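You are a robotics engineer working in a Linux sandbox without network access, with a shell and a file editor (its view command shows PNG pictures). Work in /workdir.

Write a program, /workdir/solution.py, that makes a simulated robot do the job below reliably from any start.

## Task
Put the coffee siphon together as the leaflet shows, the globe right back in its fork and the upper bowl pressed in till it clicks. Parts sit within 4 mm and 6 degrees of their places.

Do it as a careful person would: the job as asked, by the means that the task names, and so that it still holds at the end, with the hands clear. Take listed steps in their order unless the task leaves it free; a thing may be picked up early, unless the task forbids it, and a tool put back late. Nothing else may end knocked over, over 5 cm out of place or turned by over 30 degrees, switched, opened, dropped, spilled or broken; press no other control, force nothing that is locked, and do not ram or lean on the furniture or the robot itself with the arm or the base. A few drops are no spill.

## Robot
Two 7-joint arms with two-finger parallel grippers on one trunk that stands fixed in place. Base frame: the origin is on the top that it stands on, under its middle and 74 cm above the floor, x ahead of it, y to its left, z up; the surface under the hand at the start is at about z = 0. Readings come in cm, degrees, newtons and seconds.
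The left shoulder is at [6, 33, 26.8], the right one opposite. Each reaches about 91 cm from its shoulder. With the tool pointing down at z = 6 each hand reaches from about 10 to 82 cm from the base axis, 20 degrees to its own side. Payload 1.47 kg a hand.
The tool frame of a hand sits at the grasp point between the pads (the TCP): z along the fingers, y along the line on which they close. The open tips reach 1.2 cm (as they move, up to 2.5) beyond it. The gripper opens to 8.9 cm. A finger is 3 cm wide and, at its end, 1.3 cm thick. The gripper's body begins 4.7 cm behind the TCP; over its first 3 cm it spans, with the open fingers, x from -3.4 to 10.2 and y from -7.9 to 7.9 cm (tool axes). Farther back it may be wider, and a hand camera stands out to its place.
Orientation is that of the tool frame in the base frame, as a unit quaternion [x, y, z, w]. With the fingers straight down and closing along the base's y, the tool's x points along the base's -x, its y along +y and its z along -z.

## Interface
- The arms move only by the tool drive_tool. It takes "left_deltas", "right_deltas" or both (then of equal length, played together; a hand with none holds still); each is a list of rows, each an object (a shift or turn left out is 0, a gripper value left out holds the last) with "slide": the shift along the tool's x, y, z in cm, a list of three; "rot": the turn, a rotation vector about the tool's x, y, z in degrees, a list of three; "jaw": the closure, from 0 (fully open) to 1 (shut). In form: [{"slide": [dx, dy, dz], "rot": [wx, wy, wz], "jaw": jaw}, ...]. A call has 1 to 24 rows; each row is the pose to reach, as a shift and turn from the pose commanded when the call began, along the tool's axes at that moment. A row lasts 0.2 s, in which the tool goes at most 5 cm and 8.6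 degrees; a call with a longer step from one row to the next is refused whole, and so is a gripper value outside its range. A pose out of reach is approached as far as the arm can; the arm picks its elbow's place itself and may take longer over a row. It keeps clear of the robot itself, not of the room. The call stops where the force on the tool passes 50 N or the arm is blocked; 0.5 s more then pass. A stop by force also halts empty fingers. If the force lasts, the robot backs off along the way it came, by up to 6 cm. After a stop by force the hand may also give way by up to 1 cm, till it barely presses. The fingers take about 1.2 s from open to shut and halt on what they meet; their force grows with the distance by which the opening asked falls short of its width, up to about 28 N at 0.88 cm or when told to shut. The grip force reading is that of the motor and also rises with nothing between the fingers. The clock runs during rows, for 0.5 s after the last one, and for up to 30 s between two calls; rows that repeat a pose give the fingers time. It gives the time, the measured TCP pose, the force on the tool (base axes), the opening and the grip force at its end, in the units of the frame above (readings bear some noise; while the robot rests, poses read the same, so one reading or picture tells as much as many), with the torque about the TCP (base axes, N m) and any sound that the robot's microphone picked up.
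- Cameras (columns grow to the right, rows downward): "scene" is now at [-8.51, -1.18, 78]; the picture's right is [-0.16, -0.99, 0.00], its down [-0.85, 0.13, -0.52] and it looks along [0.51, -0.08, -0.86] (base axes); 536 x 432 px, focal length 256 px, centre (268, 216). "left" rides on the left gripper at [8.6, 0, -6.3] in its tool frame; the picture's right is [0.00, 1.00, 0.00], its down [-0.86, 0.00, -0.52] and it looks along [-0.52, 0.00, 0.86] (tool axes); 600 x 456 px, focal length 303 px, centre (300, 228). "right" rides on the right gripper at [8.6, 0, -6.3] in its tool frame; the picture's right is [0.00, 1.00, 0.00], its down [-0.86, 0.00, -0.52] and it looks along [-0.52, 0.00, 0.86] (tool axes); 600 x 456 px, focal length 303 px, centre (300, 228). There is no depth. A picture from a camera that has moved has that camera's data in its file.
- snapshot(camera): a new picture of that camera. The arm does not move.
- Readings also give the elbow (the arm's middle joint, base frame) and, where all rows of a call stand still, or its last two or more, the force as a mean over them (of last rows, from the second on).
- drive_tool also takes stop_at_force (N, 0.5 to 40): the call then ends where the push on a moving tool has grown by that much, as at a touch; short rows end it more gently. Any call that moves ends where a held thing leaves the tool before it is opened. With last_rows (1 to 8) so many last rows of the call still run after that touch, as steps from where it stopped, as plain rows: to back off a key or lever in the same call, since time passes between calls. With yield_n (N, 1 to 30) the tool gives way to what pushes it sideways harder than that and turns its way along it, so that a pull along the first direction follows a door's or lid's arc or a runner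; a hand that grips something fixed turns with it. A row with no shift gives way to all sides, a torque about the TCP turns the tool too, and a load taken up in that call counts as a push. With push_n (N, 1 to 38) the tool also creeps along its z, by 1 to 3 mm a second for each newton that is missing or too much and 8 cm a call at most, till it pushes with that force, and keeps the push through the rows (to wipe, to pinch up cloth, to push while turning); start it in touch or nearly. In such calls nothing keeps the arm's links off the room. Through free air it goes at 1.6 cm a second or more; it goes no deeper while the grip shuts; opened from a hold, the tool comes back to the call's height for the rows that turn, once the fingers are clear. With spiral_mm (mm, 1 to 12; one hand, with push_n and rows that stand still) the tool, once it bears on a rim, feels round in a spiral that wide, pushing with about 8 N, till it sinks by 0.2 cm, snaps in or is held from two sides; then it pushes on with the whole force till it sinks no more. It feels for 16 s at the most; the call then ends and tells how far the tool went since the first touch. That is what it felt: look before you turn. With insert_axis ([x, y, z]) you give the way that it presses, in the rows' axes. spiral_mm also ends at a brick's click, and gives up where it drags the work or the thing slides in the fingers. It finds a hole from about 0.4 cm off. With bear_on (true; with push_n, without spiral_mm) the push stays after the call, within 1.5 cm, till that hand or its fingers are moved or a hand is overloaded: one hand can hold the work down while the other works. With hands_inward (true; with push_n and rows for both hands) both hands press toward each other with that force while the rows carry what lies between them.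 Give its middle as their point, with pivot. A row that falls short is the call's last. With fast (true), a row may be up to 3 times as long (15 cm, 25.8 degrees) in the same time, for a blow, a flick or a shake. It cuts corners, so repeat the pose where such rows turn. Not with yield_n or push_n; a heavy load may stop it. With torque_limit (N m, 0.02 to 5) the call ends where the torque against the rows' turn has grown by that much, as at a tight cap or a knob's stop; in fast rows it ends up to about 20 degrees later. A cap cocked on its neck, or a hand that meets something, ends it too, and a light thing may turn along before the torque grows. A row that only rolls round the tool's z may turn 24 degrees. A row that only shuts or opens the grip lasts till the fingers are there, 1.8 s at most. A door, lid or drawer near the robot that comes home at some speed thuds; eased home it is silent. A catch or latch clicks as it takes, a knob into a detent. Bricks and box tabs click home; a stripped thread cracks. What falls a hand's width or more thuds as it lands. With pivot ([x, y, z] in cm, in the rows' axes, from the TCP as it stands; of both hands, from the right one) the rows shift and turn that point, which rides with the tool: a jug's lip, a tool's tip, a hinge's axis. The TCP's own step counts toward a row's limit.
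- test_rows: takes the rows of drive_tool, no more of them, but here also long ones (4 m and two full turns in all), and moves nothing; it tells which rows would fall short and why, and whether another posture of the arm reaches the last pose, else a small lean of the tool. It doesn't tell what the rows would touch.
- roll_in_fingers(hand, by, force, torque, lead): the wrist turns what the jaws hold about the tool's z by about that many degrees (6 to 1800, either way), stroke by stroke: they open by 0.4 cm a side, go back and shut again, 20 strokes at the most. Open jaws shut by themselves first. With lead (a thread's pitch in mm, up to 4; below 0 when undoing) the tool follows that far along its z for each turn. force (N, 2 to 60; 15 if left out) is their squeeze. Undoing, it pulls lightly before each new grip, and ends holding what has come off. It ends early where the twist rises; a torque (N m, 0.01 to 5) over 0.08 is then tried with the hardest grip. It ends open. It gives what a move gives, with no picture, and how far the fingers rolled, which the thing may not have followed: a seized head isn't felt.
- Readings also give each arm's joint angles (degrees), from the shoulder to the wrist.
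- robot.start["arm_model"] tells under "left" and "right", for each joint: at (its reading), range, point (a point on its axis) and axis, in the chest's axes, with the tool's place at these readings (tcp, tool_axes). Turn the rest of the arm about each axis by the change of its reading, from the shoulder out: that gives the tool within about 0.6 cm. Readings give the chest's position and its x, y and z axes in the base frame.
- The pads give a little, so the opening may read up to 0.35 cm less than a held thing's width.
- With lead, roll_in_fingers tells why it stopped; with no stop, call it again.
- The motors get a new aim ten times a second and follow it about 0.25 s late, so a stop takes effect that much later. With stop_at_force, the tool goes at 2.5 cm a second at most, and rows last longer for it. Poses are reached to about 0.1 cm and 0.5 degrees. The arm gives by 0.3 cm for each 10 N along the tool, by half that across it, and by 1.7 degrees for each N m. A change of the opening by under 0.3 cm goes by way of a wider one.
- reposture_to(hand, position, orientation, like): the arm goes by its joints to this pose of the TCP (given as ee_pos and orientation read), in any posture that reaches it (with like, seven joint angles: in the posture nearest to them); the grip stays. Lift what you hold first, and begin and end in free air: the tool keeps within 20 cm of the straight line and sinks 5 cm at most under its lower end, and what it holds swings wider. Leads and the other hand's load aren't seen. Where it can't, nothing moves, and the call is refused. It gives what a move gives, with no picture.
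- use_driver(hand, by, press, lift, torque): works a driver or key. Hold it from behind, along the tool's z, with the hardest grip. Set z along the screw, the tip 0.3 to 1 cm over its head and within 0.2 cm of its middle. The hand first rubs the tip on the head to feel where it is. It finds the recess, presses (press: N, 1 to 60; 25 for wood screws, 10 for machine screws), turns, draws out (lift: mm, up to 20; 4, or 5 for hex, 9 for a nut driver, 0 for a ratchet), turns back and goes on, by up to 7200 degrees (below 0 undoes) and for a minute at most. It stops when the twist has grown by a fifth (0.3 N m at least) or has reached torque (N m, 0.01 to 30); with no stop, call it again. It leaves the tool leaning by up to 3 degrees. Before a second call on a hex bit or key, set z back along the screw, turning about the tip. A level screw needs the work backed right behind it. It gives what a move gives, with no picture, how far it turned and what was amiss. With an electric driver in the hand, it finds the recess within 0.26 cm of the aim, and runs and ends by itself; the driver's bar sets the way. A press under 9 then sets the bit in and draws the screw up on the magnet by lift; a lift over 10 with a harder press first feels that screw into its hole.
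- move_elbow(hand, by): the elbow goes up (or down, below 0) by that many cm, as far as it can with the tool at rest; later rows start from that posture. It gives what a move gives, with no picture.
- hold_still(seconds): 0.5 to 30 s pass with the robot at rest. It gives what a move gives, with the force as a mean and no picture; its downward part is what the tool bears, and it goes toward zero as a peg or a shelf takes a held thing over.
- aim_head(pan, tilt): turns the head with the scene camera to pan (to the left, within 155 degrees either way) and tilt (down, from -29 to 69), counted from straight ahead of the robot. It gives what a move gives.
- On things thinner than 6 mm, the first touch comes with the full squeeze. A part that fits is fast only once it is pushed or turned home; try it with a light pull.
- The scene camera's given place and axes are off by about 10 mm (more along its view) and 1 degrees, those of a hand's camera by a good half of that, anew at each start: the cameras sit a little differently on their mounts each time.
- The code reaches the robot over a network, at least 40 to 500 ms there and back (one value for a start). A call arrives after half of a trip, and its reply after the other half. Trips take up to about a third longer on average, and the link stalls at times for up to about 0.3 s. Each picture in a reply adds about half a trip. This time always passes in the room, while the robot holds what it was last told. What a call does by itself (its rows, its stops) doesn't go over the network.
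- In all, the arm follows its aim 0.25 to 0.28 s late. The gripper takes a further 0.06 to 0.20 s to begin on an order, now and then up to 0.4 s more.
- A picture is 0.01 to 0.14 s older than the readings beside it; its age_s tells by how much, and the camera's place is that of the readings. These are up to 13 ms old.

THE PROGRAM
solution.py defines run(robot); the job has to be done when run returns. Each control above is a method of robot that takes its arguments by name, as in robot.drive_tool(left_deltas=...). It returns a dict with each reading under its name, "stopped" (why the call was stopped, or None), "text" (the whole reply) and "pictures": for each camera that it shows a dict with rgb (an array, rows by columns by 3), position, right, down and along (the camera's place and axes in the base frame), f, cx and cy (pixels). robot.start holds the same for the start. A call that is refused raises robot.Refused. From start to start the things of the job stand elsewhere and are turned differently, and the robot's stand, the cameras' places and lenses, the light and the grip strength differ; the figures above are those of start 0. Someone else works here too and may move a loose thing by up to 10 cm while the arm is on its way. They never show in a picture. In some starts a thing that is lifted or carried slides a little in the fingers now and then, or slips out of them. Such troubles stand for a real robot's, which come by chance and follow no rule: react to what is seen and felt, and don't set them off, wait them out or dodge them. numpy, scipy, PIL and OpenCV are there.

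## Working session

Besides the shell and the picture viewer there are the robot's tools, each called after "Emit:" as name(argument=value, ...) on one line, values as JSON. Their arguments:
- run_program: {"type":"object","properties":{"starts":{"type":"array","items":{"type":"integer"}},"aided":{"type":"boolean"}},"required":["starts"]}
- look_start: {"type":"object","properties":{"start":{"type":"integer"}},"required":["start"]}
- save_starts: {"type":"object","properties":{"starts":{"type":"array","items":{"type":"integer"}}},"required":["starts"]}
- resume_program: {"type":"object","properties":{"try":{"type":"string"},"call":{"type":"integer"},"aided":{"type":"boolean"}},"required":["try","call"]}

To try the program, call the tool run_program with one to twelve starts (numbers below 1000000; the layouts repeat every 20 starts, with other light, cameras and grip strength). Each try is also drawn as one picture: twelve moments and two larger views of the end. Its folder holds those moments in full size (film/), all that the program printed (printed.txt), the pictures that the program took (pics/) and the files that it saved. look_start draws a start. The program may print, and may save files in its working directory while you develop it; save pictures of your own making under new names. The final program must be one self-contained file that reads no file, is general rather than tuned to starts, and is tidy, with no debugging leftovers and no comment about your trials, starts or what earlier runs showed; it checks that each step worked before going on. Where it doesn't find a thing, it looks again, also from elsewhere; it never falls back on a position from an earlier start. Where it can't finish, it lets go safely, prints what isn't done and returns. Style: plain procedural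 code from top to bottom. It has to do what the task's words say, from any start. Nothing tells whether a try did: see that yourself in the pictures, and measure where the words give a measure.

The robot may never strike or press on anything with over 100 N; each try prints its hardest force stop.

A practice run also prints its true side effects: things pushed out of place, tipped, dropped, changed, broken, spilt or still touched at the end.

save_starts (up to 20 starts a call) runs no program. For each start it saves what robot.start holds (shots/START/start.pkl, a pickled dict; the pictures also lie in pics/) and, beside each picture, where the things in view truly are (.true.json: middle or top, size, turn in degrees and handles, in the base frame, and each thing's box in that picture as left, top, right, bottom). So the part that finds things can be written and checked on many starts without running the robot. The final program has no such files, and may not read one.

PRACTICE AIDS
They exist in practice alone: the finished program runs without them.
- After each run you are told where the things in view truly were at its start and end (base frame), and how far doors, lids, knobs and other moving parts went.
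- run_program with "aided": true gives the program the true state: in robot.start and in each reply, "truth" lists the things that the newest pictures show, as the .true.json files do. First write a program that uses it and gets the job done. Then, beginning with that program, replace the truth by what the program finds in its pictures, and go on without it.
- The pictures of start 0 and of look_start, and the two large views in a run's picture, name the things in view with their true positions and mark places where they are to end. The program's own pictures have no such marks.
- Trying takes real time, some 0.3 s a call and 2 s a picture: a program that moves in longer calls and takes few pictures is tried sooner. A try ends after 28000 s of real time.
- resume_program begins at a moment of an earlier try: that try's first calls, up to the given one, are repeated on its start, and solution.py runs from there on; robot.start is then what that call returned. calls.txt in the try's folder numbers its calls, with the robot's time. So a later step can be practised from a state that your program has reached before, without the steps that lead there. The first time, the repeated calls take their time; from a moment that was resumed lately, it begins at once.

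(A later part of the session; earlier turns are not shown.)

```bash
cd /workdir && sed -n 1,520p solution.py
```

```text
"""Assemble a coffee siphon: burner, globe, upper bowl, filter rod, lid.

Lengths are in cm, angles in degrees, forces in N. Poses are 4 x 4 matrices in the base frame.
"""
import re
from itertools import product

import cv2
import numpy as np
from scipy.spatial import ConvexHull
from scipy.spatial.transform import Rotation

HANDS = ("left", "right")
UP = np.array([0.0, 0.0, 1.0])

# What is known at the moment: the robot's readings, the things' poses, the cameras' errors.
state = {}


class Trouble(Exception):
    """A step did not go as planned."""


# ---------------------------------------------------------------- poses

def unit(v):
    v = np.asarray(v, float)
    return v / np.maximum(np.linalg.norm(v, axis=-1, keepdims=True), 1e-9)


def shift(x=0.0, y=0.0, z=0.0):
    T = np.eye(4)
    T[:3, 3] = x, y, z
    return T


def turn(x=0.0, y=0.0, z=0.0):
    T = np.eye(4)
    T[:3, :3] = Rotation.from_rotvec([x, y, z], degrees=True).as_matrix()
    return T


def inverse(T):
    return np.linalg.inv(T)


def apply(T, points):
    return points @ np.swapaxes(T[..., :3, :3], -1, -2) + T[..., None, :3, 3]


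def from_twist(d):
    return shift(*d[:3]) @ turn(*d[3:])


def to_twist(T):
    return np.r_[T[:3, 3], Rotation.from_matrix(T[:3, :3]).as_rotvec(degrees=True)]


def angle_between(a, b):
    return np.degrees(np.arccos(np.clip(np.sum(unit(a) * unit(b), -1), -1, 1)))


def polyline(poses, step, angle):
    """The poses with as many put in between as keep the steps within the given sizes."""
    out = [poses[0]]
    for a, b in zip(poses, poses[1:]):
        d = to_twist(inverse(a) @ b)
        n = max(1, int(np.ceil(max(np.linalg.norm(d[:3]) / step, np.linalg.norm(d[3:]) / angle) - 1e-6)))
        out += [a @ from_twist(d * k / n) for k in range(1, n + 1)]
    return np.array(out)


# ---------------------------------------------------------------- shapes

DARK, WARM, PALE, GLASS, WHITE, STEEL = range(6)


def distance_field(outline):
    """Signed distance to a flat outline: a grid, the place of its first cell and the cells' size."""
    low, high = outline.min(0) - 8, outline.max(0) + 8
    cell = (high - low).max() / 700
    size = ((high - low) / cell).astype(int)
    inside = np.zeros((size[1], size[0]), np.uint8)
    cv2.fillPoly(inside, [np.round((outline - low) / cell * 16).astype(np.int32)], 1, shift=4)
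    out, into = (cv2.distanceTransform(m, cv2.DIST_L2, cv2.DIST_MASK_PRECISE) for m in (1 - inside, inside))
    return (out - np.maximum(into - 1, 0)) * cell, low, cell


def sides(outline):
    """Start, span and outward normal of each side of a counter-clockwise outline."""
    span = np.roll(outline, -1, 0) - outline
    return outline, span, unit(span[:, ::-1] * [1, -1])


def spread(length, gap=0.35):
    n = max(1, int(round(length / gap)))
    return (np.arange(n) + 0.5) / n


def lathe(profile, colour, at=np.eye(4)):
    """A turned part from its (radius, height) profile.

    Each row of its edges is a point, the edge's direction and the normals of the two faces.
    """
    start, span, normal = sides(np.array(profile, float))

    def revolve(v, a):
        return np.stack([v[0] * np.cos(a), v[0] * np.sin(a), v[1] + 0 * a], 1)

    edges = []
    facets, half = np.arange(48) * np.pi / 24, np.pi / 48
    for i, (p, d, n) in enumerate(zip(start, span, normal)):
        if p[0] > 0 and normal[i - 1] @ d < 0:
            a = spread(max(2 * np.pi * p[0], 8)) * 2 * np.pi
            edges.append(np.stack([revolve(p, a), revolve((1, 0), a + np.pi / 2),
                                   revolve(normal[i - 1], a), revolve(n, a)], 1))
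        if max(p[0], p[0] + d[0]) > 0 and abs(d[1]) > 0.12:
            for t in spread(np.linalg.norm(d)):
                edges.append(np.stack([revolve(p + t * d, facets), revolve(unit(d), facets),
                                       revolve(n, facets - half), revolve(n, facets + half)], 1))
    whole = np.r_[start, start[::-1] * [-1, 1]] if start[0, 0] == 0 else start
    return {"field": distance_field(whole), "heights": None, "edges": np.concatenate(edges),
            "at": at, "colour": colour}


def prism(outline, low, high, colour, at=np.eye(4)):
    """A flat part from its outline and the heights of its two faces."""
    start, span, normal = sides(np.array(outline, float))
    edges = []
    for i, (p, d, n) in enumerate(zip(start, span, normal)):
        for z, face in ((low, -UP), (high, UP)):
            edges += [[[*(p + t * d), z], [*unit(d), 0], [*n, 0], face] for t in spread(np.linalg.norm(d))]
        if normal[i - 1] @ d < 0:
            edges += [[[*p, low + t * (high - low)], UP, [*normal[i - 1], 0], [*n, 0]]
                      for t in spread(high - low)]
    return {"field": distance_field(start), "heights": (low, high), "edges": np.array(edges, float),
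            "at": at, "colour": colour}


def block(x0, x1, y0, y1, z0, z1, colour, at=np.eye(4)):
    return prism([(x0, y0), (x1, y0), (x1, y1), (x0, y1)], z0, z1, colour, at)


def arc(x, y, radius, first, last, n=7):
    return [(x + radius * np.cos(a), y + radius * np.sin(a)) for a in np.radians(np.linspace(first, last, n))]


def mirrored(half):
    return half + [(x, -y) for x, y in half[::-1] if abs(y) > 1e-6]


def shape(*parts):
    edges = []
    for part in parts:
        e = part["edges"] @ part["at"][:3, :3].T
        e[:, 0] += part["at"][:3, 3]
        edges.append(e)
        part["from"] = inverse(part["at"])
    counts = [len(e) for e in edges]
    edges = np.concatenate(edges)
    return {"parts": parts, "edges": edges, "box": (edges[:, 0].min(0), edges[:, 0].max(0)),
            "colour": np.repeat([p["colour"] for p in parts], counts)}


def shape_distance(name, points, opaque_only=False):
    """Signed distance from points, given in a thing's own frame, to its surface."""
    best = np.full(len(points), 99.0)
    for part in SHAPES[name]["parts"]:
        if opaque_only and part["colour"] == GLASS:
            continue
        x, y, z = apply(part["from"], points).T
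        (grid, low, cell), heights = part["field"], part["heights"]
        u, v = (x, y) if heights else (np.hypot(x, y), z)
        u, v = (u - low[0]) / cell + 0.5, (v - low[1]) / cell + 0.5
        col, row = np.clip(u, 0, grid.shape[1] - 1), np.clip(v, 0, grid.shape[0] - 1)
        d = grid[row.astype(int), col.astype(int)] + np.maximum(abs(u - col), abs(v - row)) * cell
        if heights:
            h = np.maximum(heights[0] - z, z - heights[1])
            d = np.where((d > 0) & (h > 0), np.hypot(d, h), np.maximum(d, h))
        best = np.minimum(best, d)
    return best


def distance(things, points, reach=6.0, opaque_only=False):
    """Distance from each point to the nearest of the things; beyond reach it may be too small."""
    best = np.full(len(points), 99.0)
    for name, T in things.items():
        local = apply(inverse(T), points)
        low, high = SHAPES[name]["box"]
        d = np.linalg.norm(np.maximum(np.maximum(low - local, local - high), 0), axis=1)
        near = d < np.minimum(reach, np.maximum(best, 1e-3))
        if near.any():
            d[near] = shape_distance(name, local[near], opaque_only)
        best = np.minimum(best, d)
    return best


# The stand's frame lies under its ring, with x out of the fork; a part's lies at its lower end.
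BASE_TOP, RING_TOP, FORK_TOP, COLLAR_LOW, GLOBE_TOP = 1.4, 1.95, 16.55, 9.65, 11.2
BULB_MIDDLE, BULB_RADIUS, COLLAR_RADIUS = 3.8, 3.88, 2.46
BOWL_SEAT, BOWL_RIM, REST_TOP, LID_SEAT = 9.5, 19.5, 10.4, 0.7
ROD_SEAT, ROD_TOP, ROD_SUNK = 4.5, 12.3, 1.4
ROD_IN_REST = shift(4.5, 0, REST_TOP - ROD_SEAT)
PARTS = ("burner", "globe", "bowl", "rod", "lid")
FIXTURES = ("stand", "rest", "leaflet")
BOARD = shift(9.63, 0, 0.58) @ turn(y=-30)

SHAPES = {
    "stand": shape(
        prism(mirrored(arc(4.15, 3.22, 3.05, 0, 95) + arc(-8.15, 2.14, 3.05, 95, 180)), 0, BASE_TOP, DARK),
        lathe([(2.7, BASE_TOP), (3.1, BASE_TOP), (3.1, 1.85), (3, RING_TOP), (2.8, RING_TOP), (2.7, 1.85)], STEEL),
        lathe([(0, BASE_TOP), (0.56, BASE_TOP), (0.56, 4.5), (0.85, 4.5), (1.3, 6), (1.3, 13), (0.88, 15), (0.56, 15),
               (0.56, 16.8), (0.85, 16.95), (0.85, 17.4), (0.65, 17.7), (0, 17.7)], STEEL, shift(-8.2)),
        prism(mirrored(arc(0, 0, 1.97, 180, 90) + [(2.65, 1.97), (3.4, 2.3), (3.4, 3), (-1.8, 3), (-4.2, 1.1),
                                                   (-9.45, 1.1)]), FORK_TOP - 0.6, FORK_TOP, STEEL)),
    "burner": shape(
        lathe([(0, 0), (2.3, 0), (2.48, 0.18), (2.48, 2.4), (2.32, 2.62), (1.15, 3.23), (1.15, 3.6), (0.62, 3.6),
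               (0.62, 4), (0.4, 4), (0.4, 4.4), (0.22, 4.6), (0, 4.6)], WARM)),
    "globe": shape(
        lathe([(1.65, COLLAR_LOW), (COLLAR_RADIUS, COLLAR_LOW), (COLLAR_RADIUS, GLOBE_TOP), (1.65, GLOBE_TOP)], DARK),
        lathe([(0, 0)] + arc(0, BULB_MIDDLE, BULB_RADIUS, -77, 63, 14) + [(1.76, COLLAR_LOW), (0, COLLAR_LOW)], GLASS)),
    "bowl": shape(
        lathe([(0, 7.75), (1.3, 7.75), (1.55, 8.35), (1.58, BOWL_SEAT), (2.08, BOWL_SEAT), (2.08, 10.2), (0, 10.2)],
              DARK),
        lathe([(0, 0), (0.58, 0), (0.58, 7.75), (0, 7.75)], GLASS),
        lathe([(0, 10.2), (1.2, 10.2), (2.58, 11.25), (2.92, 12.6), (2.92, BOWL_RIM), (0, BOWL_RIM)], GLASS)),
    "rod": shape(
        lathe([(0, 0), (0.3, 0), (0.3, ROD_SEAT), (0.85, 4.7), (1.03, 5.3), (0.72, 6.3), (0.43, 6.8), (0.45, 10),
               (0.67, 10.6), (0.65, 12.1), (0.5, ROD_TOP), (0, ROD_TOP)], WHITE)),
    "lid": shape(
        lathe([(0, 0), (2.3, 0), (2.58, LID_SEAT), (3.05, LID_SEAT), (3.07, 0.95), (2.9, 1.08), (0.72, 1.3),
               (0.88, 1.85), (0.88, 2.95), (0.75, 3.1), (0, 3.1)], DARK)),
    "rest": shape(
        block(-7.6, 7.6, -4, 4, 0, 0.6, WARM), block(-7, 7, -3.2, 3.2, 8.65, REST_TOP, WARM),
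        block(-7, -6, -3.2, 3.2, 0.6, 8.65, WARM), block(6, 7, -3.2, 3.2, 0.6, 8.65, WARM)),
    "leaflet": shape(
        block(-0.2, 0, -21, 21, 0, 30, PALE, BOARD), block(-9.65, 9.65, -21, 21, 0, 0.5, PALE),
        *[prism([(-8.5, 0.5), (9, 0.5), (-2.5, 20)], y - 0.15, y + 0.15, PALE, turn(x=90)) for y in (-14, 14)]),
    "unseen": shape(
        prism(mirrored([(100, 90), (-30, 90), (-30, 34)] + arc(6, 33, 16, 175, -175, 16) + [(-30, 32)]), 0, 27, PALE)),
}


# ---------------------------------------------------------------- the robot's body

OPEN = 8.9
ELBOW_RANGE = (20, 165)

# The robot keeps its elbows up: it does not take a posture in which one hangs lower than this.
MOST_SAG = 6

# How far an arm that travels keeps from the things if it can, and at the least.
WIDE_BERTH, LEAST_BERTH = 5.0, 2.5

# What is added to the balls of an arm to keep its elbow and forearm, which sweep fast and wide, farther off.
FOREARM_BERTH = np.outer([0] * 7 + [1.2] * 10 + [0] * 6, [0, 0, 0, 1])


def tip_depth(width):
    """How far the fingertips reach beyond the TCP at this opening."""
    return np.sqrt(5.5 ** 2 - (width / 2 - 0.9) ** 2) - 3.0


def box_balls(x0, x1, y0, y1, z0, z1, gap=1.3):
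    """Balls (x, y, z, radius) that fill a box, with bare points along its edges."""
    low, high = np.minimum([x0, y0, z0], [x1, y1, z1]), np.maximum([x0, y0, z0], [x1, y1, z1])
    r = (high - low).min() / 2
    core = np.meshgrid(*[np.linspace(a + r, b - r, int(np.ceil((b - a - 2 * r) / (1.3 * r) - 1e-6)) + 1)
                         for a, b in zip(low, high)])
    grid = np.stack(np.meshgrid(*[np.linspace(a, b, int(np.ceil((b - a) / gap)) + 1)
                                  for a, b in zip(low, high)]), -1).reshape(-1, 3)
    rim = grid[(np.isclose(grid, low) | np.isclose(grid, high)).sum(1) >= 2]
    return np.r_[np.stack([*core, 0 * core[0] + r], -1).reshape(-1, 4), np.c_[rim, np.zeros(len(rim))]]


def finger_balls(width):
    y, z = width / 2, tip_depth(width)
    one = np.r_[box_balls(-1.55, 1.55, y, y + 1.3, z - 4.3, z, 1.1),
                [[0, y + 1.1, z - 5, 1.2], [0, y + 1.9, z - 6.1, 1.3]]]
    return np.r_[one, one * [1, -1, 1, 1]]


PALM = np.r_[
    box_balls(-2.7, 2.7, -4.9, 4.9, -10.1, -4.7, 2.5),
    [[0, y, z, 3.5] for y in (-1.8, 0, 1.8) for z in (-10, -12.3)],
    [[0, 0, z, 3.9] for z in (-15, -17.5, -20)],
    [[0, s * y, z, 0.9] for s in (-1, 1) for y, z in ((6.2, -4.6), (6.9, -5.5), (7.5, -6.6), (6.2, -7.3))],
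    box_balls(-5.9, -3.4, -1.7, 1.7, -11.8, -8, 2),
    box_balls(7.2, 10.4, -1.5, 1.5, -9, -5.8, 1.7),
    [[x, 0, z, 0.8] for x, z in ((4, -11.6), (5.2, -10.8), (6.4, -10))],
]


def hand_balls(width):
    return np.r_[finger_balls(width), PALM]


def thing_balls(name):
    """Bare points on the surface of a thing that is carried."""
    points = SHAPES[name]["edges"][:, 0]
    _, keep = np.unique(np.round(points / 1.2), axis=0, return_index=True)
    return np.c_[points[keep], np.zeros(len(keep))]


def moved(T, balls):
    points = apply(T, balls[:, :3])
    return np.concatenate([points, np.broadcast_to(balls[:, 3:], points.shape[:-1] + (1,))], -1)


def arm_model(given, chest):
    """An arm's model in the base frame, with each joint's turn as three matrices: 1, sine and 1 - cosine."""
    points, axes = np.array(given["point"]) + chest, unit(given["axis"])
    K = np.zeros((7, 4, 4))
    K[:, :3, :3] = np.cross(np.eye(3), axes[:, None])
    K[:, :3, 3] = np.cross(points, axes)
    tool = shift(*(given["tcp"] + chest))
    tool[:3, :3] = Rotation.from_matrix(np.array(given["tool_axes"]).T).as_matrix()
    limits = np.array(given["range"], float) + [4, -4]
    limits[3] = ELBOW_RANGE
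    return {"at": np.array(given["at"]), "K": K, "tool": tool, "limits": limits.T,
            "lines": np.stack([np.c_[points, np.ones(7)], np.c_[axes, np.zeros(7)]], 2)}


def chain(hand, q):
    """Tool poses, joint points and joint axes for a stack of postures."""
    model = state["arms"][hand]
    a = np.radians(np.atleast_2d(q) - model["at"])[..., None, None]
    frames = np.eye(4) + np.sin(a) * model["K"] + (1 - np.cos(a)) * (model["K"] @ model["K"])
    for i in range(1, 7):
        frames[:, i] = frames[:, i - 1] @ frames[:, i]
    lines = frames @ model["lines"]
    return frames[:, 6] @ model["tool"], lines[..., :3, 0], lines[..., :3, 1]


def arm_balls(T, points, axes):
    """Balls round the upper arm (the first 7), the elbow and forearm (10) and the wrist (the last 6)."""
    shoulder, top, elbow, wrist, flange = (points[:, i] for i in (1, 2, 3, 4, 6))
    upper, fore = top - shoulder, axes[:, 4] * np.sign(np.sum(axes[:, 4] * (elbow - wrist), 1))[:, None]
    bow = axes[:, 5] * np.sign(shoulder[:, 1:2])
    knee, head = (wrist + 22 * fore + elbow) / 2, flange - 9.7 * T[:, :3, 2]
    balls = [(shoulder + f * upper + s * 6 * axes[:, 1], 5.8) for f in (0.1, 0.3) for s in (-1, 1)]
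    balls += [(shoulder + f * upper, 6.5) for f in (0.5, 0.7, 0.9)]
    balls += [(p + s * 5 * axes[:, 3], 5.3) for p in (elbow, knee) for s in (-1, 1)]
    balls += [(wrist + d * fore + s * bow, r) for d, s, r in (
        (24, 0, 6), (19, 1, 5), (14.5, 3.3, 5), (10, 4.8, 4.8), (5, 5, 4.8), (7, 0, 4.5),
        (0, 4.6, 5.4), (0, -2.8, 5.3))]
    balls += [(p, 4.2) for p in (head, head - 2 * T[:, :3, 2], head + 3 * T[:, :3, 2], (head + wrist) / 2)]
    centres, radii = zip(*balls)
    return np.dstack([np.stack(centres, 1), np.tile(radii, (len(T), 1))])


def column_balls(hand):
    x, y, z = state["arms"][hand]["lines"][0, :3, 0]
    return np.array([[x, y, h, 6.3] for h in np.linspace(0, z, 7)])


MAST = np.array([[0, 0, 2, 5.8], [0, 0, 6, 5.5], [2.5, 0, 10, 3.2]]
                + [[-0.11 * z, 0, z, 3.0] for z in range(10, 72, 3)] + [[-8, 0, 78, 10]], float)
ROUGH_HAND = np.array([[0, -4, -1, 3.5], [0, 4, -1, 3.5], [0, -3.5, -6.5, 5], [0, 3.5, -6.5, 5],
                       [0, 0, -12, 6.3], [0, 0, -18, 4.5], [8.5, 0, -7.5, 3]])


def body_balls(hand):
    """One arm with its hand and column, as it stands now and in the postures that are booked for it."""
    frames = chain(hand, [joints(hand), *state["booked"].get(hand, [])])
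    return np.concatenate([*arm_balls(*frames), *moved(frames[0], ROUGH_HAND), column_balls(hand)])


def carried_balls(hand, width=None):
    """A hand, at this opening or as it is, with the part that it may hold, in the tool's frame."""
    balls = hand_balls(opening(hand) if width is None else width)
    if state["held"] and state["held"][0] == hand:
        _, name, hold = state["held"]
        return np.r_[balls, moved(inverse(hold), thing_balls(name))]
    return balls


def other(hand):
    return HANDS[hand == "left"]


def free_hands():
    return [hand for hand in HANDS if not (state["held"] and state["held"][0] == hand)]


def joints(hand):
    return np.array(state["reading"][hand + "_joint angles"], float)


def tool_pose(hand):
    T = shift(*state["reading"][hand + "_ee_pos"])
    T[:3, :3] = Rotation.from_quat(state["reading"][hand + "_orientation"]).as_matrix()
    return T


def opening(hand):
    return state["reading"][hand + "_gripper_width"]


def solve_arm(hand, poses, seeds, rounds=40):
    """Postures for a stack of tool poses, each from its seed, and which of them reach their pose."""
    q, (low, high) = np.array(seeds, float), state["arms"][hand]["limits"]
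    poses = np.broadcast_to(poses, (len(q), 4, 4))
    busy = np.arange(len(q))
    for _ in range(rounds):
        T, points, axes = chain(hand, q[busy])
        twist = Rotation.from_matrix(poses[busy, :3, :3] @ T[:, :3, :3].transpose(0, 2, 1)).as_rotvec()
        error = np.c_[poses[busy, :3, 3] - T[:, :3, 3], 20 * twist]
        J = np.concatenate([np.cross(axes, T[:, None, :3, 3] - points), 20 * axes], 2)
        step = np.degrees(J @ np.linalg.solve(J.transpose(0, 2, 1) @ J + 2 * np.eye(6), error[..., None]))[..., 0]
        step /= np.maximum(1, abs(step).max(1, keepdims=True) / 25)
        q[busy] = np.clip(q[busy] + step, low, high)
        busy = busy[np.linalg.norm(error, axis=1) > 0.05]
        if not len(busy):
            break
    return q, ~np.isin(np.arange(len(q)), busy)


def seed_postures(hand, poses, rng):
    """Random postures with the elbow up and the arm turned toward each pose."""
    n, (shoulder, axis) = len(poses), state["arms"][hand]["lines"][0, :3].T
    way = poses[:, :3, 3] - 20 * poses[:, :3, 2] - shoulder
    q = rng.uniform([-45, -40, -50, 50, -170, -40, -170], [45, 40, 50, 140, 170, 140, 170], (n, 7))
    q[:, 0] += np.degrees(np.arctan2(way[:, 1], way[:, 0])) * axis[2]
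    return np.clip(q, *state["arms"][hand]["limits"])


# ---------------------------------------------------------------- clearances

def world_gap(balls, things, reach=3.0):
    """Least gap of each set of balls to the things and the table."""
    flat = balls.reshape(-1, 4)
    gap = np.minimum(distance(things, flat[:, :3], reach + flat[:, 3]), flat[:, 2]) - flat[:, 3]
    return gap.reshape(balls.shape[:-1]).min(-1)


def balls_gap(a, b):
    """Least gap between two sets of balls, or between those of two stacks of sets."""
    p, q = a[..., :3], b[..., :3]
    squared = np.sum(p * p, -1)[..., None] + np.sum(q * q, -1)[..., None, :] - 2 * p @ np.swapaxes(q, -1, -2)
    return (np.sqrt(abs(squared)) - a[..., :, None, 3] - b[..., None, :, 3]).min((-1, -2))


def arm_gap(hand, q, things):
    """Least gap of each posture's links to the things, and of its links and hand to the robot."""
    frames = chain(hand, q)
    arm, rough = arm_balls(*frames), moved(frames[0], ROUGH_HAND)
    end, fellow = np.concatenate([arm[:, -6:], rough], 1), body_balls(other(hand))
    return np.min([world_gap(arm + FOREARM_BERTH, things), balls_gap(arm, MAST), balls_gap(rough, MAST) + 1,
                   balls_gap(np.concatenate([arm, rough], 1), fellow) - 1, balls_gap(end, fellow[:7]) - 2.5,
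                   balls_gap(end, column_balls(hand)), balls_gap(end, arm[:, :7]) + 1,
                   balls_gap(rough, arm[:, :7]) - 3, balls_gap(rough, arm[:, 7:13]) + 2], 0)


def sag(points):
    """How far the elbow of each posture is below the highest place to which it could swing."""
    elbow, line = points[:, 3] - points[:, 1], unit(points[:, 4] - points[:, 1])
    out = elbow - line * np.sum(elbow * line, 1, keepdims=True)
    return np.linalg.norm(out, axis=1) * np.linalg.norm(line[:, :2], axis=1) - out[:, 2]


def follow(hand, q, path):
    """The postures along a stack of tool paths, from the first ones on, and which paths are kept to."""
    postures, good = [q], np.ones(len(q), bool)
    for k in range(1, path.shape[1]):
        q, reached = solve_arm(hand, path[:, k], q, 8)
        good &= reached & (abs(q - postures[-1]).max(1) < 22)
        postures.append(q)
    return np.stack(postures, 1), good


def rank_postures(hand, paths, things, near, tries=10):
    """Ways for the arm along tool paths of equal length: (cost, path's index, postures), the best first."""
    rng = np.random.default_rng(state["plans"])
    state["plans"] += 1
    index = np.repeat(np.arange(len(paths)), tries)
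    seeds = seed_postures(hand, paths[index, 0], rng)
    seeds[::tries] = near
    q, good = solve_arm(hand, paths[index, 0], seeds)
    if good.any():
        good[good] = arm_gap(hand, q[good], things) > 1
    if not good.any():
        return []
    q, kept = follow(hand, q[good], paths[index[good]])
    q, index = q[kept], index[good][kept]
    if not len(q):
        return []
    gap = arm_gap(hand, q.reshape(-1, 7), things).reshape(len(q), -1).min(1)
    low, high = state["arms"][hand]["limits"]
    slack = np.minimum(q - low, high - q).min((1, 2))
    bend = abs(q[:, :, 5]).min(1)
    hang = sag(chain(hand, q[:, 0])[1])
    cost = (np.maximum(4 - gap, 0) + np.maximum(20 - slack, 0) / 7 + np.maximum(20 - bend, 0) / 10
            + np.maximum(hang - 1.5, 0) / 2 + abs(q[:, 0] - near).sum(1) / 200)
    return [(cost[i], index[i], q[i]) for i in np.argsort(cost) if gap[i] > 1 and slack[i] > 1 and hang[i] < MOST_SAG]


def joint_route(hand, start, goal, things, load, attempts, margin):
    """A route in joint space on which the arm, with these balls at its tool, keeps a margin from the things; or None.

    Where the straight one is blocked, a tree is grown from each end in so many attempts.
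    """
    def room(q):
        tools, points, axes = chain(hand, q)
        balls, arm = moved(tools, load), arm_balls(tools, points, axes)
        return np.min([world_gap(np.hstack([balls, arm + FOREARM_BERTH]), things, margin + 0.5) - margin,
                       arm_gap(hand, q, {}) - 2, MOST_SAG - sag(points), balls_gap(balls[:, ::6], arm[:, :7]) - 4,
                       balls_gap(balls[:, ::12], np.r_[MAST, column_balls(hand), body_balls(other(hand))]) - 1], 0)

    ends = np.array([start, goal])
    excused = np.maximum(-room(ends), 0) + 0.1

    def advance(a, b):
        """The last posture on the straight way from a to b before anything comes too near."""
        q = np.linspace(a, b, int(abs(b - a).max() / 2) + 2)
        excuse = (excused * np.clip(1.3 - abs(q[:, None] - ends).max(2) / 15, 0, 1)).max(1)
        for first in range(1, len(q), 12):
            blocked = np.flatnonzero(room(q[first:first + 12]) + excuse[first:first + 12] < 0)
            if len(blocked):
                return q[max(first + blocked[0] - 3, 0)]
```

```bash
cd /workdir && sed -n 520,1020p solution.py
```

```text
                return q[max(first + blocked[0] - 3, 0)]
        return b

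    if advance(start, goal) is goal:
        return [start, goal]
    if not attempts:
        return None
    rng, lifts = np.random.default_rng(state["plans"]), np.repeat([10, 22], 2)
    seeds = start + rng.uniform(0, 1, (attempts, 1)) * (goal - start) + rng.normal(0, 15, (attempts, 7))
    seeds[:4] = start, goal, start, goal
    poses = chain(hand, seeds)[0]
    poses[:4, 2, 3] += lifts
    poses[4:, :3, 3] += rng.uniform(0.2, 1, (attempts - 4, 1)) * (
        rng.uniform([20, -35, 25], [60, 35, 60], (attempts - 4, 3)) - poses[4:, :3, 3])
    trees = [[[start]], [[goal]]]
    for attempt, target in enumerate(solve_arm(hand, poses, seeds, 12)[0]):
        grown, fixed = trees[attempt % 2], trees[1 - attempt % 2]
        branch = min(grown, key=lambda b: np.linalg.norm(b[-1] - target))
        node = advance(branch[-1], target)
        if abs(node - branch[-1]).max() < 3:
            continue
        grown.append(branch + [node])
        branch = min(fixed, key=lambda b: np.linalg.norm(b[-1] - node))
        reached = advance(branch[-1], node)
        if reached is node:
            left = (grown[-1] + branch[::-1])[::-1 if attempt % 2 else 1]
            route = [left.pop(0)]
            while left:
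                k = next(k for k in range(len(left))[::-1] if k == 0 or advance(route[-1], left[k]) is left[k])
                route, left = route + [left[k]], left[k + 1:]
            return route
        fixed.append(branch + [reached])
    return None


def first_route(options, things):
    """Of (cost, hand, tool path, postures, opening), the best first, one that can be reached: (index, route)."""
    near_best = [k for k, option in enumerate(options[:10]) if option[0] < options[0][0] + 1]
    for k, attempts, margin in ([(k, 0, WIDE_BERTH) for k in near_best] + [(k, 30, WIDE_BERTH) for k in near_best[:2]]
                                + [(k, 0, LEAST_BERTH) for k in near_best]
                                + [(k, 60, LEAST_BERTH) for k in range(min(len(options), 8))]):
        _, hand, _, postures, width = options[k]
        route = joint_route(hand, joints(hand), postures[0], things, carried_balls(hand, width), attempts, margin)
        if route:
            return k, route
    return None, None


# ---------------------------------------------------------------- fitting shapes to the edges in pictures

FIRM = 1e-3
CAMERA_SLACK = {"scene": (1.5, 1.5, 2, 1.5, 1.5, 1.5), "left": (0.7, 0.7, 0.7, 0.8, 0.8, 0.8),
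                "right": (0.7, 0.7, 0.7, 0.8, 0.8, 0.8)}


def as_picture(camera, shot):
    """What is kept of a shot: the image, the camera, and the robot's parts that hide things in it."""
    pose = shift(*shot["position"])
    pose[:3, :3] = Rotation.from_matrix(np.array([shot["right"], shot["down"], shot["along"]]).T).as_matrix()
    hiding = [MAST[:-1] if camera in HANDS else MAST[:-7] * [1, 1, 1, 0.7]]
    for hand in HANDS:
        balls = finger_balls(opening(hand)) if hand == camera else hand_balls(opening(hand))
        hiding += [moved(tool_pose(hand), balls[balls[:, 3] > 0] + [0, 0, 0, 0.35]), column_balls(hand),
                   arm_balls(*chain(hand, joints(hand)))[0]]
    return {"camera": camera, "pose": pose, "f": shot["f"], "centre": np.array([shot["cx"], shot["cy"]]) - 0.5,
            "image": cv2.GaussianBlur(shot["rgb"].astype(np.float32), (0, 0), 0.6), "hiding": np.concatenate(hiding)}


def camera_pose(picture):
    return picture["pose"] @ from_twist(state["errors"][picture["camera"]])


def pixels_of(picture, local):
    return picture["centre"] + picture["f"] * local[..., :2] / np.maximum(local[..., 2:], 0.5)


def project(picture, points):
    """Pixels of points, and the points in the camera's frame."""
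    local = apply(inverse(camera_pose(picture)), points)
    return pixels_of(picture, local), local


def in_picture(picture, points, border=6):
    pixels, local = project(picture, points)
    size = np.array(picture["image"].shape[1::-1])
    return (pixels > border).all(-1) & (pixels < size - 1 - border).all(-1) & (local[..., 2] > 2)


def in_sight(eye, points, things, balls, start=0.3):
    """Which points neither the opaque parts of the things nor the balls hide from the eye (or eyes)."""
    way, length = unit(eye - points), np.linalg.norm(eye - points, axis=1)
    along = way @ balls[:, :3].T - np.sum(way * points, 1)[:, None]
    squared = np.sum(balls[:, :3] ** 2, 1) - 2 * points @ balls[:, :3].T + np.sum(points ** 2, 1)[:, None]
    seen = ~((squared - along ** 2 < balls[:, 3] ** 2) & (along > 0) & (along < length[:, None] - 1)).any(1)
    gone, busy = np.full(len(points), float(start)), np.flatnonzero(seen)
    for _ in range(22):
        if not len(busy):
            break
        d = distance(things, points[busy] + way[busy] * gone[busy, None], 1.5, opaque_only=True)
        seen[busy[d < -0.02]] = False
        gone[busy] += np.maximum(d, 0.25)
        busy = busy[(d >= -0.02) & (gone[busy] < np.minimum(length[busy] - 2, 40))]
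    return seen


def outline(name, T, eye):
    """Indices of the edge samples that a thing turns toward an eye."""
    edges = SHAPES[name]["edges"]
    facing = np.einsum("nkj,nj->nk", edges[:, 2:], apply(inverse(T), eye[None]) - edges[:, 0]) > 0
    sharp = np.sum(edges[:, 2] * edges[:, 3], 1) < 0.5
    return np.flatnonzero((facing[:, 0] != facing[:, 1]) | (facing.all(1) & sharp))


def contours(pictures, name, things):
    """For each picture, the indices of a thing's edge samples that show in it."""
    points, eyes, found = apply(things[name], SHAPES[name]["edges"][:, 0]), [], []
    for picture in pictures:
        eye = camera_pose(picture)[:3, 3]
        index = outline(name, things[name], eye)
        index = index[in_picture(picture, points[index])]
        found.append(index[in_sight(eye, points[index], {}, picture["hiding"])])
        eyes.append(np.tile(eye, (len(found[-1]), 1)))
    seen = in_sight(np.concatenate(eyes), points[np.concatenate(found)], things, np.zeros((0, 4)))
    return [index[part] for index, part in zip(found, np.split(seen, np.cumsum([len(i) for i in found])))]


def find_edges(picture, name, T, index, reach):
    """For each edge sample: how far across the edge the picture shows it, how clearly, and the way across.

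    Offsets are in pixels, or in coarser steps where the thing is close.
    """
    edges = SHAPES[name]["edges"][index]
    points, turned = apply(T, edges[:, 0]), edges[:, 1:] @ T[:3, :3].T
    pixels, local = project(picture, points)
    along = project(picture, points + 0.35 * turned[:, 0])[0] - pixels
    zoom = np.maximum(picture["f"] / local[:, 2:] / 13, 1)
    spacing, along = np.linalg.norm(along, axis=1), unit(along) * zoom
    across = along[:, ::-1] * [1, -1]
    outward = project(picture, points + 0.1 * (turned[:, 1] + turned[:, 2]))[0] - pixels
    across *= np.where(np.sum(across * outward, 1) < 0, -1, 1)[:, None]
    steps = np.arange(-reach - 2, reach + 2.01, 0.5)
    profile = 0
    for offset in (-1.5, 0, 1.5):
        at = (pixels + offset * along)[:, None] + steps[:, None] * across[:, None]
        profile = profile + cv2.remap(picture["image"], at.astype(np.float32), None, cv2.INTER_LINEAR,
                                      borderMode=cv2.BORDER_REPLICATE) / 3
    level = profile.mean((1, 2))[:, None] + 20
    slope = profile[:, 4:-2] - profile[:, 2:-4]
    facing = np.einsum("nkj,nj->nk", turned[:, 1:], camera_pose(picture)[:3, 3] - points) > 0
    colour = SHAPES[name]["colour"][index, None]
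    unlikely = (colour == DARK) & (facing[:, :1] != facing[:, 1:]) & (slope.sum(2) < 0)
    strength = np.linalg.norm(slope, axis=2) * np.where(unlikely, 0.4, 1)
    line = np.linalg.norm(profile[:, 3:-3] - (profile[:, :-6] + profile[:, 6:]) / 2, axis=2)
    strength = np.where(colour == GLASS, line, strength) / level
    middle = strength[:, 1:-1]
    peaks = (middle >= strength[:, :-2]) & (middle >= strength[:, 2:])
    k = np.argmax(peaks * np.sqrt(middle) * np.exp(-0.7 * (steps[4:-4] / reach) ** 2), 1)
    rows = np.arange(len(k))
    a, b, c = (strength[rows, k + i] for i in range(3))
    offset = steps[4:-4][k] + np.clip(0.25 * (c - a) / np.maximum(2 * b - a - c, 1e-6), -0.5, 0.5)
    clarity = peaks[rows, k] * b ** 2 / (b ** 2 + 0.07 ** 2)
    share = np.minimum(spacing / 4, 1) * np.where(colour[:, 0] == GLASS, 0.5, 1)
    pull = np.c_[across, -np.sum(across * local[:, :2], 1) / local[:, 2]] * picture["f"] / local[:, 2:] / zoom ** 2
    return offset, clarity, share, pull, points, local


def fit(pictures, things, loose, reaches=(6, 4, 3, 2, 2), cameras=()):
    """Move the loose things, and mend the named cameras' errors, till the edges match the pictures.

    loose: for each name a frame, and how far the thing may shift and turn along that frame's axes.
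    In each picture an outline may also lie a little aside, or be a little too wide.
    Returns the poses and, for each loose thing, the share of its edges found and how many were looked for.
    """
    first, things, names = dict(things), dict(things), list(loose)
    slack = np.concatenate([loose[n][1] for n in names] + [CAMERA_SLACK[c] for c in cameras])
    x = np.concatenate([np.zeros(6 * len(names))] + [state["errors"][c] for c in cameras])
    for round_no, reach in enumerate(reaches):
        if round_no % 3 == 0:
            samples = {name: contours(pictures, name, things) for name in names}
        groups = []
        for name in names:
            for picture, index in zip(pictures, samples[name]):
                if len(index) < 5:
                    continue
                offset, clarity, share, pull, points, local = find_edges(picture, name, things[name], index, reach)
                frame, k = loose[name][0], 6 * names.index(name)
                g = pull @ camera_pose(picture)[:3, :3].T @ frame[:3, :3]
                J = np.zeros((len(index), len(x) + 3))
                J[:, k:k + 6] = np.c_[g, np.radians(np.cross(apply(inverse(frame), points) - x[k:k + 3], g))]
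                if picture["camera"] in cameras:
                    k = 6 * (len(names) + cameras.index(picture["camera"]))
                    J[:, k:k + 6] = -np.c_[pull, np.radians(np.cross(local, pull))]
                J[:, -3:] = np.c_[0.4 * unit(pull[:, :2]), np.full(len(index), 0.4)]
                groups.append({"name": name, "J": J, "offset": offset, "left": offset,
                               "weight": clarity * share, "share": share.sum()})
        step = np.zeros(len(x))
        for scale in np.geomspace(reach / 2, max(reach / 5, 0.5), 4):
            H, b = np.diag(slack ** -2.0), -x / slack ** 2
            for group in groups:
                weighted = group["J"].T * (group["weight"] / (1 + (group["left"] / scale) ** 2) ** 2 / (2 * scale) ** 2)
                A = weighted @ np.c_[group["J"], group["offset"]]
                group["own"] = np.linalg.solve(A[-3:, -4:-1] + np.eye(3), A[-3:])
                A = A[:-3] - A[:-3, -4:-1] @ group["own"]
                H, b = H + A[:, :-4], b + A[:, -1]
            step = np.linalg.solve(H, b)
            for group in groups:
                own = group["own"][:, -1] - group["own"][:, :-4] @ step
                group["left"] = group["offset"] - group["J"] @ np.r_[step, own]
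        x = x + step
        for k, name in enumerate(names):
            things[name] = loose[name][0] @ from_twist(x[6 * k:6 * k + 6]) @ inverse(loose[name][0]) @ first[name]
        for k, camera in enumerate(cameras, len(names)):
            state["errors"][camera] = x[6 * k:6 * k + 6]
    support = {}
    for name in names:
        own = [group for group in groups if group["name"] == name]
        sought = sum(group["share"] for group in own)
        support[name] = sum(g["weight"] @ np.exp(-g["left"] ** 2 / 1.3) for g in own) / max(sought, 1), sought
    return things, support


def centre_of(name, T):
    return apply(T, np.mean(SHAPES[name]["box"], 0)[None])[0]


def on_table(name, T, scale=1.0):
    """The ways in which a thing that stands or lies somewhere can be off its pose."""
    frame = shift(*centre_of(name, T)) @ turn(z=np.degrees(np.arctan2(T[1, 2], T[0, 2])))
    if T[2, 2] < 0.995:
        return frame, np.array([1.5, 1.5, 0.3, FIRM, 4, 10]) * scale
    return frame, np.array([1.5, 1.5, FIRM, FIRM, FIRM, 8 if name in FIXTURES else FIRM]) * scale


def adrift(name, T, cm, degrees):
    """The ways in which a part can be off its pose where nothing is known to hold it."""
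    return T @ shift(*np.mean(SHAPES[name]["box"], 0)), np.array([cm, cm, cm, degrees, degrees, FIRM])


# ---------------------------------------------------------------- searching pictures for things

CELL = 0.5
AREA = (-45, 95, -90, 90)

# A mark of the globe's pattern that stands for the whole outline of its bulb, and not for a colour.
BULB = -1

# The share of a thing's edges that pictures have to show for it to count as seen.
ENOUGH = {"stand": 0.5, "rest": 0.46, "leaflet": 0.36, "burner": 0.5, "globe": 0.42, "bowl": 0.37, "rod": 0.36,
          "lid": 0.52}

# The same for a search from close by. Less will do for the globe: as it lies, its collar shows askew through the glass.
ENOUGH_CLOSE = {"burner": 0.58, "globe": 0.36, "bowl": 0.42, "rod": 0.44, "lid": 0.6}

# The tilts at which each thing can rest on the table, the usual one first.
TILTS = {"stand": [0], "rest": [0], "burner": [0, 90, 138], "globe": [0, 102], "bowl": [79], "rod": [93],
         "lid": [0, 135]}


def resting(name, tilt):
    """A thing's pose when it rests at this tilt on the table, with its middle over the origin."""
    T = turn(y=tilt)
    low = apply(T, SHAPES[name]["edges"][:, 0])[:, 2].min()
    return shift(-centre_of(name, T)[0] * (tilt != 0), 0, -low) @ T


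def colour_maps(picture):
    """How dark, warm, pale, glassy and white each pixel is against the table, and whether it counts."""
    if "maps" not in picture:
        image = picture["image"] + 2
        counts = np.ones(image.shape[:2], np.float32)
        pixels, local = project(picture, picture["hiding"][:, :3])
        for pixel, depth, r in zip(pixels, local[:, 2], picture["hiding"][:, 3]):
            if depth > r and abs(pixel).max() < 3000:
                cv2.circle(counts, pixel.round().astype(int).tolist(), int(1.1 * picture["f"] * r / depth), 0, -1)
        table = np.stack(np.meshgrid(np.arange(-5, 60.0), np.arange(-35, 25.0), [0]), -1).reshape(-1, 3)
        u, v = project(picture, table[in_picture(picture, table)])[0].astype(int).T
        plain = image[v, u][counts[v, u] > 0]
        image = image / np.median(plain if len(plain) > 150 else image[counts >= counts.max()], 0)
        level = image.mean(2)
        chroma = cv2.GaussianBlur((image[..., 0] - image[..., 2]) / (3 * level), (0, 0), 1)
        warm = np.clip((chroma - 0.07) / 0.06, 0, 1)
        dark = np.clip((0.9 - level) / 0.35, 0, 1) * (1 - warm)
        pale = np.clip((chroma - 0.012) / 0.015, 0, 1) * (1 - warm) * np.clip((level - 0.5) / 0.2, 0, 1)
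        pale = cv2.morphologyEx(pale, cv2.MORPH_CLOSE, np.ones((9, 9)))
        line = np.clip(abs(level - cv2.medianBlur(level, 5)) / 0.04, 0, 1)
        ground = cv2.morphologyEx(level, cv2.MORPH_OPEN, np.ones((15, 15)))
        white = np.clip(level / ground / 0.2 - 5.4, 0, 1) * (1 - warm) * (level > 0.9)
        picture["maps"] = [m.astype(np.float32) * counts for m in (dark, warm, pale, line, white)], counts
    return picture["maps"]


def seen_from_above(pictures, colour, z, area):
    """A colour's share at this height over the area, as a mean over the pictures."""
    x, y = np.meshgrid(np.arange(area[0], area[1], CELL), np.arange(area[2], area[3], CELL))
    total, weight = np.zeros(x.shape, np.float32), np.full(x.shape, 0.7, np.float32)
    for picture in pictures:
        (maps, counts), M = colour_maps(picture), inverse(camera_pose(picture))[:3]
        K = np.array([[picture["f"], 0, picture["centre"][0]], [0, picture["f"], picture["centre"][1]], [0, 0, 1]])
        plane = M @ [[CELL, 0, area[0]], [0, CELL, area[2]], [0, 0, z], [0, 0, 1]]
        ahead = M[2, 0] * x + M[2, 1] * y + M[2, 2] * z + M[2, 3] > 3
        for target, source in ((total, maps[colour]), (weight, counts)):
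            target += ahead * cv2.warpPerspective(source, K @ plane, x.shape[::-1],
                                                  flags=cv2.INTER_LINEAR | cv2.WARP_INVERSE_MAP)
    return total / weight


def bulb_outlines(pictures, area):
    """How well the pictures show the outline of the globe's bulb at each place of the area, standing or lying."""
    x, y = np.meshgrid(np.arange(area[0], area[1], CELL), np.arange(area[2], area[3], CELL))
    middles, a = np.stack([x, y, 0 * x + BULB_MIDDLE], -1).reshape(-1, 3), np.arange(20)[:, None] * np.pi / 10
    total, weight = np.zeros(x.size), np.full(x.size, 0.7)
    for picture in pictures:
        maps, counts = colour_maps(picture)
        lines, shown = cv2.GaussianBlur(maps[GLASS], (0, 0), 0.8), np.flatnonzero(in_picture(picture, middles, -20))
        for part in np.array_split(shown, 10) if len(shown) > 10 else []:
            local = project(picture, middles[part])[1][:, None]
            across = unit(np.cross(local, [0, 1, 0]))
            ring = np.cos(a) * across + np.sin(a) * unit(np.cross(local, across))
            on, beside = (pixels_of(picture, local + r * ring).astype(np.float32) for r in BULB_RADIUS + np.r_[0, 0.7])
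            seen, line, clutter = (cv2.remap(image, at, None, cv2.INTER_LINEAR)
                                   for image, at in ((counts, on), (lines, on), (lines, beside)))
            total[part] += np.mean(seen * (line - clutter), 1)
            weight[part] += seen.mean(1)
    return (total / weight).reshape(x.shape).astype(np.float32)


def pattern(name, T):
    """Points that tell a thing by their colour from above: (points, colours, weights)."""
    inset = {"stand": 0.8, "rest": 0.8, "globe": 0.45, "rod": 0.4}.get(name, 0.6)
    index = outline(name, T, np.array([0, 0, 1000.0]))
    edges, colours = SHAPES[name]["edges"][index], SHAPES[name]["colour"][index]
    points = apply(T, edges[:, 0])
    outward = unit((edges[:, 2] + edges[:, 3]) @ T[:3, :3].T * [1, 1, 0])
    keep = in_sight(points + 100 * UP, points + 0.1 * outward, {name: T}, np.zeros((0, 4))) & (colours != STEEL)
    keep &= in_sight(points - 100 * UP, points + 0.8 * outward, {name: T}, np.zeros((0, 4)))
    _, spaced = np.unique(np.round(points[keep] / (1.4 * inset)), axis=0, return_index=True)
    marks = []
    for point, way, colour in zip(points[keep][spaced], outward[keep][spaced], colours[keep][spaced]):
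        if colour == GLASS:
            marks += [(point, GLASS, 1), (point + 2 * inset * way, GLASS, -0.5), (point - inset * way, DARK, -0.3)]
        else:
            marks += [(point - inset * way, colour, 1), (point + (0.4 + inset) * way, colour, -0.9)]
    if name == "globe":
        marks.append((T[:3, 3] + BULB_MIDDLE * T[:3, 2], BULB, 2 * len(spaced)))
    return [np.array(column) for column in zip(*marks)]


def guesses(pictures, name, count):
    """Likely poses of a thing, from the colours in the pictures."""
    rim, layers, found = 28, {}, []
    wide = np.array(AREA) + np.array([-1, 1, -1, 1]) * rim * CELL
    for pose in [resting(name, tilt) for tilt in TILTS[name]]:
        points, colours, weights = pattern(name, pose)
        keys = [(colour, round(z)) for colour, z in zip(colours, points[:, 2])]
        for key in set(keys) - set(layers):
            layers[key] = bulb_outlines(pictures, wide) if key[0] == BULB else seen_from_above(pictures, *key, wide)
        rows, cols = np.array(layers[keys[0]].shape) - 2 * rim
        turns = range(0, 360, 10) if name in FIXTURES or pose[2, 2] < 0.99 else [0]
        scores = np.zeros((len(turns), rows, cols), np.float32)
        for score, angle in zip(scores, turns):
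            cells = np.round(apply(turn(z=angle), points)[:, :2] / CELL).astype(int) + rim
            for (i, j), key, weight in zip(cells, keys, weights / weights[weights > 0].sum()):
                cv2.scaleAdd(layers[key][j:j + rows, i:i + cols], weight, score, score)
        for _ in range(count):
            k, j, i = np.unravel_index(scores.argmax(), scores.shape)
            found.append((scores[k, j, i], shift(AREA[0] + i * CELL, AREA[2] + j * CELL) @ turn(z=turns[k]) @ pose))
            scores[np.arange(k - 2, k + 3) % len(turns), max(j - 5, 0):j + 6, max(i - 5, 0):i + 6] = -1
    return sorted(found, key=lambda guess: -guess[0])[:count]


def leaflet_guesses(pictures):
    """Likely poses of the leaflet's easel: those whose silhouette covers most of what is pale."""
    corners = np.array([(x, y, z) for x, z in ((-9.65, 0), (9.65, 0), (-5.4, 26.6)) for y in (-21, 21)], float)
    gains = [cv2.resize(1.6 * maps[PALE] - 0.6 * counts, None, fx=1 / 8, fy=1 / 8, interpolation=cv2.INTER_AREA)
             for maps, counts in map(colour_maps, pictures)]

    def cover(places):
        poses, total = np.array([shift(x, y) @ turn(z=a) for x, y, a in places]), np.zeros(len(places))
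        for picture, gain in zip(pictures, gains):
            pixels = np.clip(project(picture, apply(poses, corners))[0], -8000, 8000).round().astype(np.int32)
            for k, polygon in enumerate(pixels):
                total[k] += np.vdot(cv2.fillConvexPoly(0 * gain, cv2.convexHull(polygon), 1, shift=3), gain)
        return total, poses

    x0, x1, y0, y1 = AREA
    grid, found = np.mgrid[x0:x1:10, y0:y1:10, 0:360:30].reshape(3, -1).T, []
    best = grid[np.argsort(-cover(grid)[0])[:3]]
    for place in np.r_[best, best + [0, 0, 180]]:
        for size in np.geomspace(4, 0.7, 9):
            near = place + size * np.mgrid[-1:2, -1:2, -2:3:2].reshape(3, -1).T
            total, poses = cover(near)
            place = near[total.argmax()]
        found.append((total.max(), poses[total.argmax()]))
    return sorted(found, key=lambda guess: -guess[0])


def gap_to_posts(points):
    """Least gap of the points to the feet of the robot's mast and columns."""
    return balls_gap(np.c_[points, np.zeros(len(points))], np.r_[MAST[:3], column_balls("left"), column_balls("right")])


def clashes(name, T):
    """Whether a thing at this pose would stick in another one or in the robot."""
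    points = apply(T, thing_balls(name)[:, :3])
    inside = distance(surroundings(name, "unseen"), points, 1.0, opaque_only=True) < -0.3
    return inside.mean() > 0.08 or gap_to_posts(points) < -2.5


def can_rest(name, T):
    """Whether a part at this pose would lie on the table as it does by itself, or lean on something."""
    points, tilt = apply(T, SHAPES[name]["edges"][::3, 0]), angle_between(T[:3, 2], UP)
    low = points[:, 2].min()
    gap = min(distance(surroundings(name, "unseen"), points, 1.0).min(), gap_to_posts(points))
    return low > -0.6 and (gap < 0.8 or (low < 0.6 and min(abs(tilt - t) for t in TILTS[name] + [180]) < 8))


def recognise(pictures, name, candidates, cameras=(), close=False):
    """Fit the candidate poses of a thing to the pictures and keep the best, if it is good enough."""
    errors, best, enough = dict(state["errors"]), None, (ENOUGH_CLOSE if close else ENOUGH)[name]
    reaches = (16, 12, 8, 6, 4, 3, 2) if name == "leaflet" else (10, 7, 5, 3, 2, 2)
    for T in candidates:
        state["errors"] = dict(errors)
        things, support = fit(pictures, {**surroundings("unseen"), name: T}, {name: on_table(name, T, 2)},
                              reaches, cameras)
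        if name in PARTS and (close or support[name][0] < enough + 0.15):
            propped = fit(pictures, things, {name: adrift(name, things[name], 1.5, 12)}, reaches)
            if propped[1][name][0] > support[name][0] + 0.1 and can_rest(name, propped[0][name]):
                things, support = propped
        share, sought = support[name]
        share *= sought / (sought + 10)
        if sought > 40 and share > (best[0] if best else enough) and (name in FIXTURES or can_rest(name, things[name])):
            best = share, things[name], state["errors"]
            if share > enough + 0.22 and not close:
                break
    state["errors"] = best[2] if best else errors
    state["things"].pop(name, None)
    if best:
        state["things"][name] = best[1]
    return bool(best)


def find(pictures, name, hints, cameras=()):
    """Search the pictures for a thing, at the hinted poses or resting anywhere. Tells whether it is there."""
    if name == "rod" and "rest" in state["things"]:
        if recognise(pictures, name, [state["things"]["rest"] @ turn(z=a) @ ROD_IN_REST for a in (0, 180)]):
            return True
    found = leaflet_guesses(pictures) if name == "leaflet" else guesses(pictures, name, 12)
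    likely = [T for score, T in found if score > 0.4 * found[0][0] and not clashes(name, T)]
    return recognise(pictures, name, hints + likely[:6], cameras)


def any_way_round(pictures, name, middle):
    """The poses about a point, out of all ways round, whose edges the pictures match best."""
    ranked, things = [], surroundings("unseen")
    for tilt in range(0, 181, 30):
        count = max(1, round(10 * np.sin(np.radians(tilt))))
        for a in np.arange(count) * 360 / count:
            T = turn(z=a) @ resting(name, tilt)
            T = shift(*middle[:2], max(middle[2] - centre_of(name, T)[2] - 0.7, 0)) @ T
            fitted, support = fit(pictures, {**things, name: T}, {name: adrift(name, T, 2, 20)}, (16, 12, 8, 5, 3))
            ranked.append((support[name][0] - 0.2 * (not can_rest(name, fitted[name])), fitted[name]))
    return [T for _, T in sorted(ranked, key=lambda entry: -entry[0])[:4]]


# ---------------------------------------------------------------- moving

CAMERA = shift(8.6, 0, -6.3) @ turn(y=-31.2) @ turn(z=90)
OUT_OF_REACH = "out of reach"


def surroundings(*without):
    return {name: T for name, T in state["things"].items() if name not in without}


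def call(control, **arguments):
    """Use one of the robot's controls and keep its readings."""
    try:
        reply = getattr(state["robot"], control)(**arguments)
    except state["robot"].Refused as refusal:
        raise Trouble(f"{control} was refused: {refusal}") from refusal
    if "left_ee_pos" in reply:
        state["reading"] = reply
        state["sounds"] += re.findall(r"heard: (.*)", reply["text"])
        if state["held"]:
            hand, name, hold = state["held"]
            state["things"][name] = tool_pose(hand) @ inverse(hold)
    return reply


def clicked():
    """Whether the bowl has been heard to click in, and not to pop out again."""
    heard = re.findall("snap|click|pop", " ".join(state["sounds"]))
    return bool(heard) and heard[-1] != "pop"


def pause(seconds=0.5):
    call("hold_still", seconds=seconds)


def check_hold():
    """Make sure that the part which is being carried is still between the fingers."""
```

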